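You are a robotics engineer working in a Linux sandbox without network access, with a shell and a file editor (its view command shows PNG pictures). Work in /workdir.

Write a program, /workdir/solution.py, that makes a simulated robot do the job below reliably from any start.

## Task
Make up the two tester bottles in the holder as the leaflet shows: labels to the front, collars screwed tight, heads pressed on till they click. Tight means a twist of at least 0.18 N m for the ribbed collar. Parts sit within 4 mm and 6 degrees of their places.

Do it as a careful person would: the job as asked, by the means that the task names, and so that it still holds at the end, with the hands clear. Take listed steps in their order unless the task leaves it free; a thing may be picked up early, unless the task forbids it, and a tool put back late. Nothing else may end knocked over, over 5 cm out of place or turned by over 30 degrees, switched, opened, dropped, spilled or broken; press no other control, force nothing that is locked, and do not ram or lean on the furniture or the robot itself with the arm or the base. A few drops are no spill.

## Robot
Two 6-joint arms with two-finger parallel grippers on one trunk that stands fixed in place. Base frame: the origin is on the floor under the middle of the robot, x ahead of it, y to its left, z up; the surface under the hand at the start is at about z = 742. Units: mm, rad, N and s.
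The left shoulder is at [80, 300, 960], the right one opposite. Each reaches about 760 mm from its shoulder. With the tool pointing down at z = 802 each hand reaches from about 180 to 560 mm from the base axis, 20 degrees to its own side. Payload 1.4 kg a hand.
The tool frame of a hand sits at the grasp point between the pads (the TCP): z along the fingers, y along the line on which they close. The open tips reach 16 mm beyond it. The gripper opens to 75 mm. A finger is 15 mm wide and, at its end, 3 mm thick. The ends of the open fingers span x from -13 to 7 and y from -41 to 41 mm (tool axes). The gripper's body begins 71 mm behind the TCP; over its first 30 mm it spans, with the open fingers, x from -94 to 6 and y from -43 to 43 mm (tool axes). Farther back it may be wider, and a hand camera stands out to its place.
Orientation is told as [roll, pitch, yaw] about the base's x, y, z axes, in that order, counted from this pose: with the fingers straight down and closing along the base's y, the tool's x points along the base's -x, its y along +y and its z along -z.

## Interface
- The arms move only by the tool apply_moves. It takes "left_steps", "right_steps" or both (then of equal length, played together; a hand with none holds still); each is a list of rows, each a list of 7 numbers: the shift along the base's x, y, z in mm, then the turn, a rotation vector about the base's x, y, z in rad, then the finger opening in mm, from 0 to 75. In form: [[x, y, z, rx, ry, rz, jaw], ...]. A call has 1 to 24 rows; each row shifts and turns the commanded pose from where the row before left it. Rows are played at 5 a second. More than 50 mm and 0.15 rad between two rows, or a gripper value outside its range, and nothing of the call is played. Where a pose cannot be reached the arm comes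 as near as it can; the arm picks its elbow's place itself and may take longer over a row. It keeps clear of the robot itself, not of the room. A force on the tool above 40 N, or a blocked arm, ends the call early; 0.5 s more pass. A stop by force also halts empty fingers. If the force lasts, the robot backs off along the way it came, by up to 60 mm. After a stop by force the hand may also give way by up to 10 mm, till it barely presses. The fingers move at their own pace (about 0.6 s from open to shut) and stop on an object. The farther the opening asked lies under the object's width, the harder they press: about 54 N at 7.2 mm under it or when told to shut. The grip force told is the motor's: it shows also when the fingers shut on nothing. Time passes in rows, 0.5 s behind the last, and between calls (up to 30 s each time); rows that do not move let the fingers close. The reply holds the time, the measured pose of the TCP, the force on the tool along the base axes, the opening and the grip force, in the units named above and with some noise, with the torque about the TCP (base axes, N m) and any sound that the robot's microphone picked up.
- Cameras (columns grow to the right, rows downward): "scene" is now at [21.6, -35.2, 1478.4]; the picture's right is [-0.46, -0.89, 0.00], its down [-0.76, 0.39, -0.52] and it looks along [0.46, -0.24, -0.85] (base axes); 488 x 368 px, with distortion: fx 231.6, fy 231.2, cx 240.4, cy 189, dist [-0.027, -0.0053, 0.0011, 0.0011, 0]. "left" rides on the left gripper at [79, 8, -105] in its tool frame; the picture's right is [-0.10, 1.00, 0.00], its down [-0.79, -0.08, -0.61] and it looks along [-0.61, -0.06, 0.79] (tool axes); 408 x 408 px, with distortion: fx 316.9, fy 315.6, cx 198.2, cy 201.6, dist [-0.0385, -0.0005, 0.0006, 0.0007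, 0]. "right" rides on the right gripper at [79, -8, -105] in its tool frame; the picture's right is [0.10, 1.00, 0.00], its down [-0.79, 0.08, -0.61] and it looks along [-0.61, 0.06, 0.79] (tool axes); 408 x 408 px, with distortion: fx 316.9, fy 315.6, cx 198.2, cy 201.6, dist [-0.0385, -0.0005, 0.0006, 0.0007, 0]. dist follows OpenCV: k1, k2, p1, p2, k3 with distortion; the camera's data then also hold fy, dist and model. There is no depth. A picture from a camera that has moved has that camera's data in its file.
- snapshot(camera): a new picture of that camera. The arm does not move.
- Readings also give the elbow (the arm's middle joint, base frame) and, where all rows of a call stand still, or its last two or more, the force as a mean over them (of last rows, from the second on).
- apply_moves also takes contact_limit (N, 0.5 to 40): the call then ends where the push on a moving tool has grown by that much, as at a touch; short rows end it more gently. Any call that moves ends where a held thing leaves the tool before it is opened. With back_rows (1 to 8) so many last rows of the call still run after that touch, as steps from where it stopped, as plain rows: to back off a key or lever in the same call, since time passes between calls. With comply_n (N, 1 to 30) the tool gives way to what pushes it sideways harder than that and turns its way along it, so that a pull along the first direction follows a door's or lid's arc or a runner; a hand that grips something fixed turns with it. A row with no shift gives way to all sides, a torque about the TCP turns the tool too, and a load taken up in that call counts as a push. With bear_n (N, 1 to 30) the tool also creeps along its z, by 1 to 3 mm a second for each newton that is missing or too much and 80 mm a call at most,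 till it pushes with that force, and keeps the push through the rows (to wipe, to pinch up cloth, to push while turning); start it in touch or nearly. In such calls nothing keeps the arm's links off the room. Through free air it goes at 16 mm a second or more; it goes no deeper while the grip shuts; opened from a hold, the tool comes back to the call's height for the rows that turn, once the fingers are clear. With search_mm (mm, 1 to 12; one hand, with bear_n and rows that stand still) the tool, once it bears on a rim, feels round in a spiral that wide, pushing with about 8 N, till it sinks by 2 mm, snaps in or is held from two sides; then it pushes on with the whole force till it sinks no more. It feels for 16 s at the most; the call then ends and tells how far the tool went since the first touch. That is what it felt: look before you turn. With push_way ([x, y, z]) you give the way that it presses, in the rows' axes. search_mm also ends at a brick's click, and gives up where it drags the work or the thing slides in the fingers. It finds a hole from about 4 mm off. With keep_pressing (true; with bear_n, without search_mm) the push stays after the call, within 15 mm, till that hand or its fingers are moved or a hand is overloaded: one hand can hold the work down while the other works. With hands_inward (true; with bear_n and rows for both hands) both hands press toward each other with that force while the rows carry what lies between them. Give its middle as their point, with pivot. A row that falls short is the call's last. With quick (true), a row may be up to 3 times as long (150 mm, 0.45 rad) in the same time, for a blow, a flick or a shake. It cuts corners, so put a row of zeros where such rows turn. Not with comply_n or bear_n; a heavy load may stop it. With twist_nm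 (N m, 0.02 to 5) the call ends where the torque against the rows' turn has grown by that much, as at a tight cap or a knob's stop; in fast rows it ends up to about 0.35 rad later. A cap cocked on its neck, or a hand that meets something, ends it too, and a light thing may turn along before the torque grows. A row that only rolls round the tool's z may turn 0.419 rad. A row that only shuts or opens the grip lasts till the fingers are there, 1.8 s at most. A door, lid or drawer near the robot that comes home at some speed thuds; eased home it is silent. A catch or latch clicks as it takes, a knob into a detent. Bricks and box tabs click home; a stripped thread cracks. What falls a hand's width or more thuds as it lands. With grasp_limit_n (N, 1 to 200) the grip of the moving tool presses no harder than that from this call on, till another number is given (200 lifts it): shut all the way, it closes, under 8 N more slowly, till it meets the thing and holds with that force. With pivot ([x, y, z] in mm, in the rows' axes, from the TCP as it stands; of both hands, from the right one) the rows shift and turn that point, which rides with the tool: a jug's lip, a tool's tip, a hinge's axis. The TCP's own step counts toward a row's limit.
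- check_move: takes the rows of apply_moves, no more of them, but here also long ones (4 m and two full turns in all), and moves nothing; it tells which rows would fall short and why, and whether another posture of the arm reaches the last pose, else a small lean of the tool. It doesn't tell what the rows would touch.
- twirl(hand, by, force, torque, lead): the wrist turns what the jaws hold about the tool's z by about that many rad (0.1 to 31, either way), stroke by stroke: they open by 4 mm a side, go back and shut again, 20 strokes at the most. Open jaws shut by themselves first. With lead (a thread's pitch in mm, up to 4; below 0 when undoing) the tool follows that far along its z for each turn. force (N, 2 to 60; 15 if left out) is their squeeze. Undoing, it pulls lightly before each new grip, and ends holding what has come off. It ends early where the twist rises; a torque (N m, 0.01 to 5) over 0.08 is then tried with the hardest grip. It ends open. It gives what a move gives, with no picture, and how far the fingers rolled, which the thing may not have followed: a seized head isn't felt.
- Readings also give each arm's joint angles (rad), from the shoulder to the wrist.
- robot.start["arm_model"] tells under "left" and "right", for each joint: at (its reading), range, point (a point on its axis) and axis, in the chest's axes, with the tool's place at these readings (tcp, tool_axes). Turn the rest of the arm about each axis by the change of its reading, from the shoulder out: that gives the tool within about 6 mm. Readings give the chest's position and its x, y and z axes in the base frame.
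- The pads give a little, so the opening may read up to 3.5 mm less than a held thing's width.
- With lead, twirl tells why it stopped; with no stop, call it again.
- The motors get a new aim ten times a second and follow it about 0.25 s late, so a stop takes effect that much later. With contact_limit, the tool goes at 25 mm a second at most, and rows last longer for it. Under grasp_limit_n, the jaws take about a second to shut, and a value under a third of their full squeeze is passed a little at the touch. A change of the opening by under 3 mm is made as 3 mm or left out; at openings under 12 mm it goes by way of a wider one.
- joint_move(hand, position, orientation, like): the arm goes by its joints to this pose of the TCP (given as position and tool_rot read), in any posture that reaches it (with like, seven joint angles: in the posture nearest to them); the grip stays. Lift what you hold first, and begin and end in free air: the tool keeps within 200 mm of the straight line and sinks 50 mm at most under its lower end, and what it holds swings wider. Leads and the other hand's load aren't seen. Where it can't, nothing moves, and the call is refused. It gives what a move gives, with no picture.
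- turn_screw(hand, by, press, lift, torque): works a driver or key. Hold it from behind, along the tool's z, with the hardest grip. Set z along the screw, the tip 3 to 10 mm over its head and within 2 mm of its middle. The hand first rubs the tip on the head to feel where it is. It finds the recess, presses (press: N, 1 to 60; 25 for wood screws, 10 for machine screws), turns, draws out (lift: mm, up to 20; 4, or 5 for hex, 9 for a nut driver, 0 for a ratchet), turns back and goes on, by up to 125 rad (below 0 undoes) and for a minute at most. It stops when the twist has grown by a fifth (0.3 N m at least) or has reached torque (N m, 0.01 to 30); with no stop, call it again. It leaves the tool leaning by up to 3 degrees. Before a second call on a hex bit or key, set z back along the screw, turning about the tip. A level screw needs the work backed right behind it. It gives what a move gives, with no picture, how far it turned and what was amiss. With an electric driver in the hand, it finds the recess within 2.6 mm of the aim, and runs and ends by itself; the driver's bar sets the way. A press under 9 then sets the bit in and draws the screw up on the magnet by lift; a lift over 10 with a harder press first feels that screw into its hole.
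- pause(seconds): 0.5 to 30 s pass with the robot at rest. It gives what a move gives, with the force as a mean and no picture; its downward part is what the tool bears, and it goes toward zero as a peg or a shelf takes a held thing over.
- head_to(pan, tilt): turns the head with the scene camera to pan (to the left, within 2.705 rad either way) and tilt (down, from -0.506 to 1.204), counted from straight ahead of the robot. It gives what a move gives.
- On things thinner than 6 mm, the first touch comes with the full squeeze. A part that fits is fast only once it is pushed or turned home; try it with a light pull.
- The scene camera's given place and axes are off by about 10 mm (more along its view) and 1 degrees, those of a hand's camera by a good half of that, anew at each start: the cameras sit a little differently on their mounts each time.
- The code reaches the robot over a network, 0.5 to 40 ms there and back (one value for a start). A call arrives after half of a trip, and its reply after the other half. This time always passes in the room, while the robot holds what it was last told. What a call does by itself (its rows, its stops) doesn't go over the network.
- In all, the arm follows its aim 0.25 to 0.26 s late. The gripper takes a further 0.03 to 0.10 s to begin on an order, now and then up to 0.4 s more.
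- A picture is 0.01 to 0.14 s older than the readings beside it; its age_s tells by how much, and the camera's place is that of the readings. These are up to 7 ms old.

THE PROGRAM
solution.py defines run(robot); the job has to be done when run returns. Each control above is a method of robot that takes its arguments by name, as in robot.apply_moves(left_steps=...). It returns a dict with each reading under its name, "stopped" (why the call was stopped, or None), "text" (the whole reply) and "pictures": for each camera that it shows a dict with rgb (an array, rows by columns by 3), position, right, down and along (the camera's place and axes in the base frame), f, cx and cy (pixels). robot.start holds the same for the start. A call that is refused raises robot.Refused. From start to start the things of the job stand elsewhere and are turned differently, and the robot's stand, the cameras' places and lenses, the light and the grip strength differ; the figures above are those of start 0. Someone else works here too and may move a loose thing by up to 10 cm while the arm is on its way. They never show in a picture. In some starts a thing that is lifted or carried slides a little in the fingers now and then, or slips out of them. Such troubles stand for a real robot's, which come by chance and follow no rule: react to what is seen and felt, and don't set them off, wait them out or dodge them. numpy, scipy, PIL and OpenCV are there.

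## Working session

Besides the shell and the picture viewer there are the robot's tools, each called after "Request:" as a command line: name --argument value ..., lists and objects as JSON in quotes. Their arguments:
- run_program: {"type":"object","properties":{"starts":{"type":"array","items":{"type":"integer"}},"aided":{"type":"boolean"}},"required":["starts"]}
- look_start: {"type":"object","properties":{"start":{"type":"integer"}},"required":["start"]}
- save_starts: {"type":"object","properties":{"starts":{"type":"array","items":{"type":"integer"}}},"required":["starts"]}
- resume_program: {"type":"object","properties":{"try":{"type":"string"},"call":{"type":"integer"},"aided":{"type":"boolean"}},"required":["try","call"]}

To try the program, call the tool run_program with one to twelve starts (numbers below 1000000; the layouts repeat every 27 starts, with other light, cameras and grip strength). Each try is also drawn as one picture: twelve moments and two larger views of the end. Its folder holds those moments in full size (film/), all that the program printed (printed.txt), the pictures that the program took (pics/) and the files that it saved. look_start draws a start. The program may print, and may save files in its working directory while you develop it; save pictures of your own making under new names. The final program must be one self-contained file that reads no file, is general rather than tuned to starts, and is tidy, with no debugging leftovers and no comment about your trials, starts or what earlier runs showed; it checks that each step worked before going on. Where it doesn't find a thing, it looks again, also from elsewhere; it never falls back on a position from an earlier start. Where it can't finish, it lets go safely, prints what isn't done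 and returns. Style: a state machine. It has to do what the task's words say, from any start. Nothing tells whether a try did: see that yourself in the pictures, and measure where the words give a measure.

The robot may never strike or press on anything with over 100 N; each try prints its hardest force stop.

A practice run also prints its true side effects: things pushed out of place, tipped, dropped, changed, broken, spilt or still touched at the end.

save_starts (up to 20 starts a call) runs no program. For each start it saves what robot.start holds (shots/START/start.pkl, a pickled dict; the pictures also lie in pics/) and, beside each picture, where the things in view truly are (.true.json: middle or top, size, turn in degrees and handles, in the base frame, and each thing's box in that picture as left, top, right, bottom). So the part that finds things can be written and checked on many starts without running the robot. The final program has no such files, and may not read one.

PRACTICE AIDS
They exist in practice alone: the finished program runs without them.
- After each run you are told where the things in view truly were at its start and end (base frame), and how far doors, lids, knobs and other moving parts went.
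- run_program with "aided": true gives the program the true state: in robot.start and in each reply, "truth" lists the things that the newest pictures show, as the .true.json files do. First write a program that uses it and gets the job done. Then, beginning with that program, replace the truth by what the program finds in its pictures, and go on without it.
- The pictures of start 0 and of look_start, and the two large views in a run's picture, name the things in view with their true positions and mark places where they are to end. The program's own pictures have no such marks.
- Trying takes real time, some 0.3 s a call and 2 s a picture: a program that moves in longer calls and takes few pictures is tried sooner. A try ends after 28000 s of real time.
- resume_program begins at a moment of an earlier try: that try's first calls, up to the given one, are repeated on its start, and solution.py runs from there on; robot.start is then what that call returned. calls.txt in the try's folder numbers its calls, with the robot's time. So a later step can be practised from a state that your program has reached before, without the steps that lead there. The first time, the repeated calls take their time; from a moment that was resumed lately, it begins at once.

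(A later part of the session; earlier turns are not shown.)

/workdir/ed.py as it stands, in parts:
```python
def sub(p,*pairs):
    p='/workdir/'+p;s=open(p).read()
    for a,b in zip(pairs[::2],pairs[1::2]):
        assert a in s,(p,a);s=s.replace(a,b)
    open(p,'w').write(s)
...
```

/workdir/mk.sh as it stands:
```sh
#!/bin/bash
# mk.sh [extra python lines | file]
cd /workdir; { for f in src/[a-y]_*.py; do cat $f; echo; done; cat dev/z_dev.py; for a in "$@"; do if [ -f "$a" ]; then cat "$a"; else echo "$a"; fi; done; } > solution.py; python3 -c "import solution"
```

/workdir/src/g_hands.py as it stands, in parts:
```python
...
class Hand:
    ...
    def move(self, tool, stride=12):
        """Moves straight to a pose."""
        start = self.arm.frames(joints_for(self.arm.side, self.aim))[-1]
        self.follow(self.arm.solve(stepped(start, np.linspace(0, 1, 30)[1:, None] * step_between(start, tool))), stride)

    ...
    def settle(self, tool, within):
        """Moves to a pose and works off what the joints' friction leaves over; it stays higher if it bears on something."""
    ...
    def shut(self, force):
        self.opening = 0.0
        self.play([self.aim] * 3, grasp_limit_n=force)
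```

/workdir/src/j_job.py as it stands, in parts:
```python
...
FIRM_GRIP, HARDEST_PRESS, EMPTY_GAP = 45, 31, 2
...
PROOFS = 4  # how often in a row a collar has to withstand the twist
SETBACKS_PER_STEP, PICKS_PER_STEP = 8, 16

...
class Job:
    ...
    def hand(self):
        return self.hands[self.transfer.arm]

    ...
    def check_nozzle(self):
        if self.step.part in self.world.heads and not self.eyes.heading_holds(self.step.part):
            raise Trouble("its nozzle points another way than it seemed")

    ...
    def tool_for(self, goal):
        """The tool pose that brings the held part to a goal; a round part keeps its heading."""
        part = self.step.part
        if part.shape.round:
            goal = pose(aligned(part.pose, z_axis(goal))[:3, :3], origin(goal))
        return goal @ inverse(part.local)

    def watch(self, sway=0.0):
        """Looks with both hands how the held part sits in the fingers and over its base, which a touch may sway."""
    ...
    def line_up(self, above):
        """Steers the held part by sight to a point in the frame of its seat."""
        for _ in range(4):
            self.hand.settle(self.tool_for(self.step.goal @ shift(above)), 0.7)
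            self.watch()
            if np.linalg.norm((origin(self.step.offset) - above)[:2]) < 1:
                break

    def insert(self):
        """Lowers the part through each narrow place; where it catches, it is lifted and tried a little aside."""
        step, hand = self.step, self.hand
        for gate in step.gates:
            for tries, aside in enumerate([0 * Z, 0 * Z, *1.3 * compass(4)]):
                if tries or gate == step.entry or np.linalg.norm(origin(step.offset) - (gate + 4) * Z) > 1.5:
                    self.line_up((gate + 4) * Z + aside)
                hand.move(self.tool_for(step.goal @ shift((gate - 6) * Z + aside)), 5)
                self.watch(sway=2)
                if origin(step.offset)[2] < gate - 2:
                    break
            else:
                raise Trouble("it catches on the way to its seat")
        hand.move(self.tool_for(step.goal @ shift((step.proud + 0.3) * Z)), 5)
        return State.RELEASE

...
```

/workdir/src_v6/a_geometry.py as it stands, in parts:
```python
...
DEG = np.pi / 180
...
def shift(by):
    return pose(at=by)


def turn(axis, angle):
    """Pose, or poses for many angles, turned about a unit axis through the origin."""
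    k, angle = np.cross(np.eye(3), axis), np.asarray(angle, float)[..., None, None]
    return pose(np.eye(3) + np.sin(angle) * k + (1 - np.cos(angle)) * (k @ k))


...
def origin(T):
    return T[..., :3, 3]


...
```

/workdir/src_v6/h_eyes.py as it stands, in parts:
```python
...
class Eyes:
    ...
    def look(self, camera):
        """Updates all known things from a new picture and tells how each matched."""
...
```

```bash
cd /workdir && PYTHONPATH=. python3 - <<'E'
from ed import *
sub('src/j_job.py',
'''        """Steers the held part by sight to a point in the frame of its seat."""
        for _ in range(4):
            self.hand.settle(self.tool_for(self.step.goal @ shift(above)), 0.7)
            self.watch()
            if np.linalg.norm((origin(self.step.offset) - above)[:2]) < 1:
''','''        """Steers the held part by sight to a pose in the frame of its seat."""
        for _ in range(4):
            self.hand.settle(self.tool_for(self.step.goal @ above), 0.7)
            self.watch()
            if np.linalg.norm((origin(self.step.offset) - origin(above))[:2]) < 1:
''',
'self.line_up((gate + 4) * Z + aside)','self.line_up(shift((gate + 4) * Z + aside))',
'''        step, hand = self.step, self.hand
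        hand.shut(FIRM_GRIP)
        self.eyes.look(hand.arm.name)
        self.check_nozzle()
        self.line_up((step.entry + 3) * Z)
        hand.move(self.tool_for(step.goal @ shift((step.entry - 2) * Z)), 3)
        home = self.tool_for(step.goal)
''','''        step, hand, ahead = self.step, self.hand, turn(Z, SNAP_TURN)
        hand.shut(FIRM_GRIP)
        self.eyes.look(hand.arm.name)
        self.check_nozzle()
        self.line_up(ahead @ shift((step.entry + 3) * Z))
        hand.move(self.tool_for(step.goal @ ahead @ shift((step.entry - 2) * Z)), 3)
        home = self.tool_for(step.goal @ ahead)
''',
'''SETBACKS_PER_STEP, PICKS''','''SNAP_TURN = 2 * DEG  # how far a head turns clockwise as it goes home
SETBACKS_PER_STEP, PICKS''')
E
cat src/a_geometry.py src/c_vision.py src/e_finder.py
```

```text
"""Makes up the two tester bottles: bottles, neck rings, pumps, collars, heads.

The arms' readings are some millimetres and degrees off, so one Kalman filter (World) holds the
errors of both arms and all cameras together with the pose of every thing. Each picture updates
it by matching the edges of the things' known shapes. Planner finds grips and free paths in that
world, and Job is the state machine that works through the leaflet and checks every step.
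Units: mm, rad, N. Poses are 4 x 4 matrices, twists are (turn, shift).
"""
import collections
import contextlib
import functools
import itertools
from dataclasses import dataclass, replace
from enum import Enum, auto

import cv2
import numpy as np
from scipy.sparse.csgraph import dijkstra
from scipy.spatial import ConvexHull
from scipy.spatial.transform import Rotation

# ------------------------------------------------------------------------------------ geometry

DEG = np.pi / 180
X, Y, Z = np.eye(3)


def unit(v):
    return v / (np.linalg.norm(v, axis=-1, keepdims=True) + 1e-12)


def wrap(angle):
    return (angle + np.pi) % (2 * np.pi) - np.pi


def angle_between(a, b):
    return np.arccos(np.clip(np.sum(unit(a) * unit(b), -1), -1, 1))


def pose(axes=np.eye(3), at=(0, 0, 0)):
    result = np.zeros(np.broadcast_shapes(np.shape(axes)[:-2], np.shape(at)[:-1]) + (4, 4))
    result[..., :3, :3], result[..., :3, 3], result[..., 3, 3] = axes, at, 1
    return result


def shift(by):
    return pose(at=by)


def turn(axis, angle):
    """Pose, or poses for many angles, turned about a unit axis through the origin."""
    k, angle = np.cross(np.eye(3), axis), np.asarray(angle, float)[..., None, None]
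    return pose(np.eye(3) + np.sin(angle) * k + (1 - np.cos(angle)) * (k @ k))


def turn_about(point, axis, angle):
    return shift(point) @ turn(axis, angle) @ shift(-point)


def origin(T):
    return T[..., :3, 3]


def z_axis(T):
    return T[..., :3, 2]


def heading(T):
    return np.arctan2(T[..., 1, 0], T[..., 0, 0])


def tilt(T):
    return angle_between(z_axis(T), Z)


def inverse(T):
    axes = np.swapaxes(T[..., :3, :3], -1, -2)
    return pose(axes, -(axes @ T[..., :3, 3:])[..., 0])


def carry(T, points):
    """The points of frame T, or of many frames, in the outer frame."""
    points = np.asarray(points, float)
    at = origin(T) if points.ndim == 1 else origin(T)[..., None, :]
    return points @ np.swapaxes(T[..., :3, :3], -1, -2) + at


def from_twist(twist):
    return pose(Rotation.from_rotvec(twist[..., :3]).as_matrix(), twist[..., 3:])


def to_twist(T):
    return np.concatenate([Rotation.from_matrix(T[..., :3, :3]).as_rotvec(), origin(T)], -1)


def step_between(start, end):
    """Turn and shift from one pose to another, both along the outer axes."""
    return np.concatenate([to_twist(end @ inverse(start))[..., :3], origin(end) - origin(start)], -1)


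def stepped(start, step):
    return pose((from_twist(step) @ start)[..., :3, :3], origin(start) + step[..., 3:])


def aligned(T, direction, about=None):
    """T, turned the shortest way about a point so that its z runs along the direction."""
    axis = unit(np.cross(z_axis(T), direction) + 1e-9 * T[:3, 0])
    return turn_about(origin(T) if about is None else about, axis, angle_between(z_axis(T), direction)) @ T


def adjoint(T):
    """Maps a small twist in frame T to the twist about the outer origin."""
    axes = T[:3, :3]
    return np.block([[axes, np.zeros((3, 3))], [np.cross(origin(T), axes.T).T, axes]])


def spread(degrees, mm):
    """Standard deviations of a twist."""
    return np.concatenate([np.ones(3) * degrees * DEG, np.ones(3) * mm])


# ---------------------------------------------------------------------------------- kinematics

POINTING_DOWN = pose(np.diag([-1.0, 1.0, -1.0]))
SHOULDER_AXIS, SHOULDER_OFFSET = np.array([60.0, 300.0, 960.0]), 20.0
UPPER_ARM, FOREARM, FOREARM_CRANK, WRIST_LINK = 264.0, 252.2, 0.2402, 74.0
WRIST_IN_TOOL = np.array([-44.4, 0.0, -166.2])
JOINT_LOW = np.array([-2.583, -1.536, 0.5, -1.536, 0.035, -2.059])
JOINT_HIGH = np.array([3.019, 2.059, 3.054, 1.536, 3.107, 2.059])
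LINK_KG = np.array([1.4, 1.0, 0.45, 0.4, 0.7])


def leaning(azimuth, lean):
    """Tool orientation whose fingers lean from straight down toward an azimuth."""
    return turn(Z, azimuth) @ turn(Y, -np.asarray(lean)) @ POINTING_DOWN


def link_frames(side, joints):
    """Frames of shoulder axis, upper arm, forearm, wrist link, wrist and tool; side is +1 for left."""
    q = np.moveaxis(joints, -1, 0)
    column = shift(SHOULDER_AXIS * [1, side, 1]) @ turn(Z, -side * q[0])
    upper = column @ shift(SHOULDER_OFFSET * X) @ turn(Y, q[1])
    fore = upper @ shift(UPPER_ARM * Z) @ turn(Y, q[2] - FOREARM_CRANK)
    link = fore @ shift(FOREARM * Z) @ turn(Y, q[3] + FOREARM_CRANK)
    wrist = link @ shift(WRIST_LINK * Z) @ turn(X, -side * (q[4] - np.pi / 2))
    return column, upper, fore, link, wrist, wrist @ turn(Z, -side * q[5]) @ shift(-WRIST_IN_TOOL)


def joints_for(side, tool):
    """Joint angles for tool poses; out of reach, the elbow comes out beyond its limit."""
    wrist = carry(tool, WRIST_IN_TOOL) - SHOULDER_AXIS * [1, side, 1]
    azimuth = np.arctan2(wrist[..., 1], wrist[..., 0])
    in_plane = turn(Z, -azimuth) @ tool
    pitch = np.arctan2(in_plane[..., 0, 2], in_plane[..., 2, 2]) % (2 * np.pi)
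    swing = np.arcsin(np.clip(in_plane[..., 1, 2], -1, 1))
    out = np.hypot(wrist[..., 0], wrist[..., 1]) - SHOULDER_OFFSET - WRIST_LINK * np.sin(pitch)
    up = wrist[..., 2] - WRIST_LINK * np.cos(pitch)
    cosine = np.clip((out ** 2 + up ** 2 - UPPER_ARM ** 2 - FOREARM ** 2) / (2 * UPPER_ARM * FOREARM), -1, 1)
    bend = np.arccos(cosine)
    shoulder = np.arctan2(out, up) - np.arctan2(FOREARM * np.sin(bend), UPPER_ARM + FOREARM * cosine)
    elbow = bend + FOREARM_CRANK
    roll = heading(turn(X, swing) @ turn(Y, -pitch) @ in_plane)
    return np.stack([-side * azimuth, shoulder, elbow, pitch - shoulder - elbow,
                     np.pi / 2 + side * swing, -side * roll], -1)


def joint_room(joints):
    return np.minimum(joints - JOINT_LOW, JOINT_HIGH - joints).min(-1)


def gravity_torques(side, joints):
    """Rough torque of the arm's own weight on each joint, in N m."""
    _, upper, fore, link, wrist, _ = link_frames(side, joints)
    masses = np.stack([carry(upper, UPPER_ARM / 2 * Z), carry(fore, FOREARM / 2 * Z), origin(link),
                       origin(wrist), carry(wrist, 85 * Z)], -2)
    torques = np.zeros(np.shape(joints))
    for joint, frame, axis in ((1, upper, Y), (2, fore, Y), (3, link, Y), (4, wrist, -side * X)):
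        lever = LINK_KG[joint - 1:] @ (masses[..., joint - 1:, :] - origin(frame)[..., None, :])
        torques[..., joint] = np.sum(np.cross(lever, -9.81e-3 * Z) * (frame[..., :3, :3] @ axis), -1)
    return torques


# -------------------------------------------------------------------------------------- vision

OPPONENTS = np.array([[1 / 3, 1 / 3, 1 / 3], [-0.5, 1, -0.5], [0.5, 0, -0.5]], np.float32)


def sample(image, pixels):
    flat = pixels.reshape(len(pixels), -1, 2).astype(np.float32)
    values = cv2.remap(image, flat, None, cv2.INTER_LINEAR, borderMode=cv2.BORDER_REPLICATE)
    return values.reshape(pixels.shape[:-1] + image.shape[2:])


class Picture:
    """One picture with its lens; points and rays are in the camera's frame."""

    def __init__(self, camera, data):
        self.camera = camera
        left, _, right = np.linalg.svd(np.column_stack([data["right"], data["down"], data["along"]]))
        self.read_pose = pose(left @ right, data["position"])
        self.focal = np.array([data["f"], data.get("fy", data["f"])])
        self.centre = np.array([data["cx"], data["cy"]])
        self.distortion = np.array(data.get("dist", np.zeros(5)), float)
        self.size = np.array(data["rgb"].shape[1::-1])
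        self.colour = cv2.GaussianBlur(np.asarray(data["rgb"], np.float32), (0, 0), 0.7)
        self.tone = np.log(self.colour + 12) @ OPPONENTS.T

    def distort(self, flat):
        k1, k2, p1, p2, k3 = self.distortion
        x, y = flat[..., 0], flat[..., 1]
        r2 = np.minimum(x * x + y * y, 3.0)
        scale = 1 + r2 * (k1 + r2 * (k2 + r2 * k3))
        return np.stack([x * scale + 2 * p1 * x * y + p2 * (r2 + 2 * x * x),
                         y * scale + 2 * p2 * x * y + p1 * (r2 + 2 * y * y)], -1)

    def project(self, points):
        flat = np.clip(points[..., :2] / np.maximum(points[..., 2:], 1e-3), -9, 9)
        return self.distort(flat) * self.focal + self.centre

    def rays(self, pixels):
        flat = wanted = (pixels - self.centre) / self.focal
        for _ in range(6):
            flat = flat + wanted - self.distort(flat)
        return unit(np.concatenate([flat, np.ones_like(flat[..., :1])], -1))

    def shows(self, pixels, border=4):
        return np.all((pixels > border) & (pixels < self.size - 1 - border), -1)


def cast(bodies, eye, rays, shrink=0.0):
    """What each ray meets among (shape, pose) bodies: distance, paint, normal, and body and solid number."""
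    depth, normal = np.full(len(rays), np.inf), np.zeros((len(rays), 3))
    paint, source = np.zeros(len(rays), int), np.full((len(rays), 2), -1)
    for body, (shape, T) in enumerate(bodies):
        local_eye, local_rays = carry(inverse(T), eye), rays @ T[:3, :3]
        enter, leave, _, _ = ray_span(shape.box, local_eye, local_rays)
        near = np.flatnonzero((enter < leave) & (leave > 0) & (enter < depth))
        for number, solid in enumerate(shape.solids if len(near) else ()):
            reach, facing = solid.hit(local_eye, local_rays[near], shrink)
            closer = reach < depth[near]
            rows = near[closer]
            depth[rows], normal[rows] = reach[closer], facing[closer] @ T[:3, :3].T
            paint[rows], source[rows] = PAINT[solid.paint], (body, number)
    return depth, paint, normal, source


def lit(paint, normal):
    """The tone of painted faces under the light from above."""
    return PAINT_TONE[paint] + SKYLIGHT * (normal[..., 2:] - 1) * X


class Outline:
    """The edge points that some bodies should show in a picture, and the contrast due across each."""
    SPACING = 2.5

    def __init__(self, picture, camera, subjects, bodies, shadows=()):
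        eye, to_camera = origin(camera), inverse(camera)
        edges = np.vstack([shape.edges for shape, _ in subjects])
        owner = np.concatenate([np.full(len(shape.edges), i) for i, (shape, _) in enumerate(subjects)])
        point = np.vstack([carry(T, shape.edges[:, :3]) for shape, T in subjects])
        tangent = np.vstack([shape.edges[:, 3:6] @ T[:3, :3].T for shape, T in subjects])
        rounding = edges[:, 6:7]
        across = np.cross(tangent, point - eye)
        sine = np.clip(rounding / (np.linalg.norm(across, axis=1, keepdims=True) + 1e-9), -1, 1)
        point = point + rounding * (unit(across) * np.sqrt(1 - sine ** 2) + np.cross(tangent, unit(across)) * sine)
        reach = np.linalg.norm(point - eye, axis=1)
        across = np.cross(tangent, unit(point - eye))
        length = edges[:, 7] * np.linalg.norm(across, axis=1) * picture.focal[0] / reach
        chosen = np.arange(len(point)) * 0.618034 % 1 < length / self.SPACING
        keep = np.flatnonzero(chosen & picture.shows(picture.project(carry(to_camera, point))))
        keep = keep[cast(bodies, eye, unit(point[keep] - eye), shrink=0.6)[0] > reach[keep] - 0.5]

        ray, aside = unit(point[keep] - eye), unit(across[keep]) * np.maximum(1.3 / picture.focal[0], 0.8 / reach[keep, None])
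        (depth_a, paint_a, normal_a, source_a), (depth_b, paint_b, normal_b, source_b) = (
            cast(bodies, eye, unit(ray + side * aside)) for side in (1, -1))
        apart = np.abs(np.minimum(depth_a, 1e4) - np.minimum(depth_b, 1e4)) > 8
        creased = np.sum(normal_a * normal_b, 1) < 0.6
        one_solid = np.all(source_a == source_b, 1)
        real = ((paint_a != paint_b) | apart | creased) & ~(one_solid & (rounding[keep, 0] != 0))
        real &= np.minimum(depth_a, depth_b) > reach[keep] - 25
        contrast = lit(paint_a, normal_a) - lit(paint_b, normal_b)
        keep = keep[real]

        self.picture, self.owner, self.reach = picture, owner[keep], reach[keep]
        self.contrast = contrast[real]
        self.variance = (PAINT_SPREAD[paint_a] ** 2 + PAINT_SPREAD[paint_b] ** 2)[real] + (0.3 * self.contrast) ** 2
        for shadow in shadows:
            self.variance[:, 0] += 2 * np.exp(-np.sum((point[keep] - shadow) ** 2, 1) / 22 ** 2)
        self.outward = np.where(depth_a > depth_b, 1.0, -1.0)[real] * ~one_solid[real]
        local = carry(to_camera, point[keep])
        self.pixel = picture.project(local)
        by_shift = np.stack([picture.project(local + 0.01 * axis) - self.pixel for axis in camera[:3, :3]], -1) * 100
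        self.by_twist = np.concatenate([np.cross(point[keep, None], by_shift), by_shift], -1)
        self.along = unit(np.einsum("nij,nj->ni", by_shift, tangent[keep]))
        self.normal = self.along[:, ::-1] * [1, -1]

    def __len__(self):
        return len(self.owner)

    def rough_match(self, rows, pixels, blur):
        """How well each trial placing of some edge points shows their contrast in a blurred picture."""
        tone = cv2.GaussianBlur(self.picture.tone, (0, 0), blur)
        probe = self.normal[rows] * (blur + 0.5)
        telling = self.contrast[rows] / self.variance[rows]
        vague = 1 / (np.sum(telling * self.contrast[rows], 1) + 1)
        seen = sample(tone, pixels + probe) - sample(tone, pixels - probe)
        return np.tanh(vague * (3 * np.einsum("knc,nc->kn", seen, telling) + 7 * vague * np.abs(seen[..., 0])))

    def crossings(self, width):
        """The picture's edges within width of each point, along its normal: offsets and their merit."""
        steps = np.arange(-width - 2, width + 2.1, 0.5)
        line = self.pixel[:, None] + steps[:, None] * self.normal[:, None]
        colour = np.mean([sample(self.picture.colour, line + k * self.along[:, None]) for k in (-1.2, 0, 1.2)], 0)
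        slope = np.linalg.norm(colour[:, 2:] - colour[:, :-2], axis=2)
        before, here, after = slope[:, 2:-4], slope[:, 3:-3], slope[:, 4:-2]
        offset = steps[4:-4] + 0.25 * np.clip((before - after) / (before - 2 * here + after - 1e-6), -1, 1)
        tone = np.log(colour + 12) @ OPPONENTS.T
        seen = tone[:, 8:] - tone[:, :-8]
        misfit = np.sum((seen - 0.8 * self.contrast[:, None]) ** 2 / self.variance[:, None], 2)
        strongest = cv2.dilate(here, np.ones((1, 13)))
        merit = here ** 2 / (here ** 2 + 16) * here / (strongest + 1e-6) / (1 + (misfit / 7) ** 2)
        return offset, merit * ((here >= before) & (here > after))


# -------------------------------------------------------------------------------------- finding

@functools.cache
def surface(shape):
    """Points on the outside of a shape, with their normals and paints."""
    random, found = np.random.default_rng(0), []
    for way in unit(random.normal(size=(24, 3))):
        eye = shape.middle + 1000 * way
        rays = unit(random.uniform(shape.corners.min(0), shape.corners.max(0), (120, 3)) - eye)
        depth, paint, normal, _ = cast([(shape, np.eye(4))], eye, rays)
        met = np.isfinite(depth)
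        found.append(np.column_stack([eye + rays[met] * depth[met, None], normal[met], paint[met]]))
    rows = random.permutation(np.vstack(found))[:300]
    return rows[:, :3], rows[:, 3:6], rows[:, 6].astype(int)


def misfit(tone, paint, normal):
    return np.sum(((tone - lit(paint, normal)) / PAINT_SPREAD[paint]) ** 2, -1)


class Evidence:
    """What a picture shows beyond the things known so far: for each pixel, the depth of what is known
    and the misfit of colour that a new thing has to beat. White at the back is the leaflet's paper."""
    STRIDE = 3

    def __init__(self, world, picture):
        self.picture, self.camera = picture, world.camera_pose(picture)
        grid = np.stack(np.meshgrid(*(np.arange(1.0, size, self.STRIDE) for size in picture.size)), -1)
        eye, rays = origin(self.camera), picture.rays(grid.reshape(-1, 2)) @ self.camera[:3, :3].T
        depth, paint, normal, _ = cast(world.in_sight(picture.camera), eye, rays)
        depth = np.minimum(depth, 1e4)
        ahead = np.all(np.abs((eye + rays * depth[:, None])[:, :2] - (430, 0)) < (230, 500), 1)
        known = ahead & (paint != PAINT["other"])
        offsets = sample(picture.tone, grid).reshape(-1, 3) - lit(paint, normal)
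        self.tone = picture.tone - np.median(offsets[known] if known.any() else offsets, 0)

        def full(values):
            return cv2.resize(values.reshape(*grid.shape[:2], -1).astype(np.float32), tuple(picture.size),
                              interpolation=cv2.INTER_NEAREST)

        as_known = np.sum(((self.tone - full(lit(paint, normal))) / full(PAINT_SPREAD[paint])) ** 2, -1)
        as_any = np.min([misfit(self.tone, each, 0.7 * Z) for name, each in PAINT.items() if name != "other"], 0)
        paper = (full(paint) == PAINT["other"]) & (misfit(self.tone, PAINT["white"], 0.7 * Z) < 12)
        self.depth, self.rival = full(depth), np.minimum(np.minimum(as_known, as_any + 6), 12) * ~paper

    def rays_to(self, paint):
        row, column = np.nonzero(self.rival - misfit(self.tone, paint, 0.7 * Z) > 2)
        return self.picture.rays(np.column_stack([column, row]).astype(float)) @ self.camera[:3, :3].T

    def scores(self, shape, poses):
        """For each pose, how far a shape's paints show inside its outline and not around it; 1 at best."""
        points, normals, paints = surface(shape)
        sight, normals = carry(poses, points) - origin(self.camera), normals @ np.swapaxes(poses[:, :3, :3], 1, 2)
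        pixels, reach = self.picture.project(sight @ self.camera[:3, :3]), np.linalg.norm(sight, axis=-1)

        def evidence(at, paint, normal, distance):
            column, row = np.moveaxis(np.clip(at.round(), 0, self.picture.size - 1).astype(int), -1, 0)
            shown = self.picture.shows(at, 0) & (distance < self.depth[row, column] + 15)
            return shown * np.tanh((self.rival[row, column] - misfit(self.tone[row, column], paint, normal)) / 3)

        facing = np.maximum(-np.sum(sight * normals, -1), 0) / np.sqrt(np.bincount(paints))[paints]
        inside = np.sum(facing * evidence(pixels, paints, normals, reach).clip(-0.2), 1) / facing.sum(1)
        ways = compass(16)[:, :2]
        outermost = np.take_along_axis(pixels, (pixels @ ways.T).argmax(1)[..., None], 1)
        outermost = np.hstack([outermost, (outermost + np.roll(outermost, 1, 1)) / 2])
        around = outermost + np.vstack([ways, ways]) * (2 + 6 * self.picture.focal[0] / reach.mean(1))[:, None, None]
        return inside - 1.5 * np.maximum(evidence(around, shape.paint, 0.7 * Z, 0), 0).mean(1)


class Finder:
    """Looks for a thing within a radius of a point, in one picture or in several that an arm has just taken."""
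    ROUNDS = ((0.15, 60), (0.15, 40), (0.08, 24), (0.04, 16), (0.02, 12))  # scatter, and how many guesses are kept

    def __init__(self, world, pictures, thing, near, radius):
        self.world, self.pictures, self.thing, self.near, self.radius = world, pictures, thing, near, radius
        self.riders = {rider: inverse(thing.pose) @ rider.pose for rider in world.riders(thing)}
        self.before = world.remember()
        for each in (thing, *self.riders):
            each.known = False
        self.bare = world.remember()
        self.views = [Evidence(world, world.attend(picture)) for picture in pictures]
        world.recall(self.before)

    def scores(self, poses):
        return np.mean([view.scores(self.thing.shape, poses) for view in self.views], 0)

    def allowed(self, spots):
        return (np.linalg.norm(spots - self.near[:2], axis=1) < self.radius) & self.world.on_bench(spots)

    def seeds(self, view, propped):
        """A trial for each pixel of the thing's paint: attitude, x, y, heading, two slopes and a rise."""
        shape, random, rays = self.thing.shape, self.world.random, view.rays_to(self.thing.shape.paint)
        attitude = random.integers(-1, len(shape.attitudes), len(rays)).clip(0)
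        headings, rise = random.uniform(0, 2 * np.pi, len(rays)), propped * random.exponential(15, len(rays))
        core, middle = np.moveaxis(carry(turn(Z, headings) @ shape.attitudes[attitude], [shape.core, shape.middle]), 1, 0)
        drop = origin(self.world.table.pose)[2] + BOARD_TOP / 2 + core[:, 2] + rise - origin(view.camera)[2]
        spots = (origin(view.camera) + rays * (drop / np.minimum(rays[:, 2], -0.01))[:, None] + middle - core)[:, :2]
        return np.column_stack([attitude, spots, headings, propped * random.normal(0, 0.3, spots.shape), rise])[self.allowed(spots)]

    def poses_of(self, trials):
        shape = self.thing.shape
        cores = self.world.resting(shape, shape.attitudes[trials[:, 0].astype(int)], trials[:, 1:3], trials[:, 3]) @ shift(shape.core)
        return stepped(cores, np.insert(trials[:, 4:], [2] * 3, 0, axis=1)) @ shift(-shape.core)

    def guesses(self, propped=False):
        """The thing's likeliest poses, at rest on a floor or else propped on anything, by a particle search."""
        shape, random = self.thing.shape, self.world.random
        trials = np.vstack([self.seeds(view, propped) for view in self.views])
        if not len(trials):
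            return []
        size = np.ptp(shape.corners, axis=0)[:2].min()
        _, cell, crowd = np.unique((trials[:, 1:3] / size).round(), axis=0, return_inverse=True, return_counts=True)
        chance = 1 / np.sqrt(crowd[cell.ravel()])
        trials = random.choice(trials, 1000 + 600 * len(shape.attitudes) + 2000 * propped, p=chance / chance.sum())
        scales = np.array([0, size, size, 2.5, propped, propped, size * propped])
        for scatter, kept in np.repeat(self.ROUNDS, 1 + propped, 0):
            trials = trials + random.normal(size=trials.shape) * scatter * scales
            poses = self.poses_of(trials)
            scores, best = self.scores(poses) - ~self.allowed(trials[:, 1:3]), []
            left = np.where(scores > scores.max() - 0.25 - 4 * scatter, scores, -np.inf)
            while len(best) < kept and np.isfinite(left.max()):
                best.append(left.argmax())
                apart = trials - trials[best[-1]]
                spins = shape.round and abs(z_axis(poses[best[-1]])[2]) > 0.8
                alike = ((np.abs(wrap(apart[:, 3])) < 0.6) | spins) & (apart[:, 0] == 0)
                left[alike & (np.linalg.norm(apart[:, 1:3], axis=1) < 0.7 * size)] = -np.inf
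            trials = np.repeat(trials[best], 40, 0)
        return [poses[index] for index in best if scores[index] > 0.2]

    def hints(self):
        """Up to two places where the thing's colours seem to show."""
        spots = [carry(guess, self.thing.shape.middle) for guess in self.guesses()]
        return spots[:1] + [spot for spot in spots if np.linalg.norm(spot - spots[0]) > 100][:1]

    def try_out(self, guess):
        """Fits the thing to the pictures from a guess; gives how well its edges and its colours match."""
        world, thing = self.world, self.thing
        close = self.pictures[0].camera != "scene" and thing not in world.floor_heights
        world.recall(self.bare)
        world.set_down(thing, guess, 6 if close else 30)
        matches = [world.observe(world.attend(picture), [thing], seek=close)[thing] for picture in self.pictures]
        due = sum(match.due for match in matches)
        return Match(due, sum(match.due * match.share for match in matches) / max(due, 1)), self.scores(thing.pose[None])[0]

    def find(self):
        """Enters the thing in the world where it matches best, if it does anywhere. What stood on it goes along."""
        world, thing, results = self.world, self.thing, []
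        for propped in (False, True)[:len(self.pictures)]:
            for guess in self.guesses(propped):
                match, score = self.try_out(guess)
                if match.sure and score > (0.25 if self.pictures[0].camera == "scene" else 0.42) and not world.is_sunk(thing):
                    unlikely = 0.25 * (propped or min(tilt(guess), 1)) / len(self.pictures) + 0.05 * propped
                    results.append((match.share + score - unlikely, world.remember()))
        world.recall(max(results, key=lambda result: result[0])[1] if results else self.before)
        for rider, place in self.riders.items() if results else ():
            world.put(rider, thing.pose @ place, spread((0.2, 0.2, 2), (1, 1, 0.3)), thing)
        return bool(results)
```

```bash
cd /workdir && ./mk.sh
```

```text
(no output)
```

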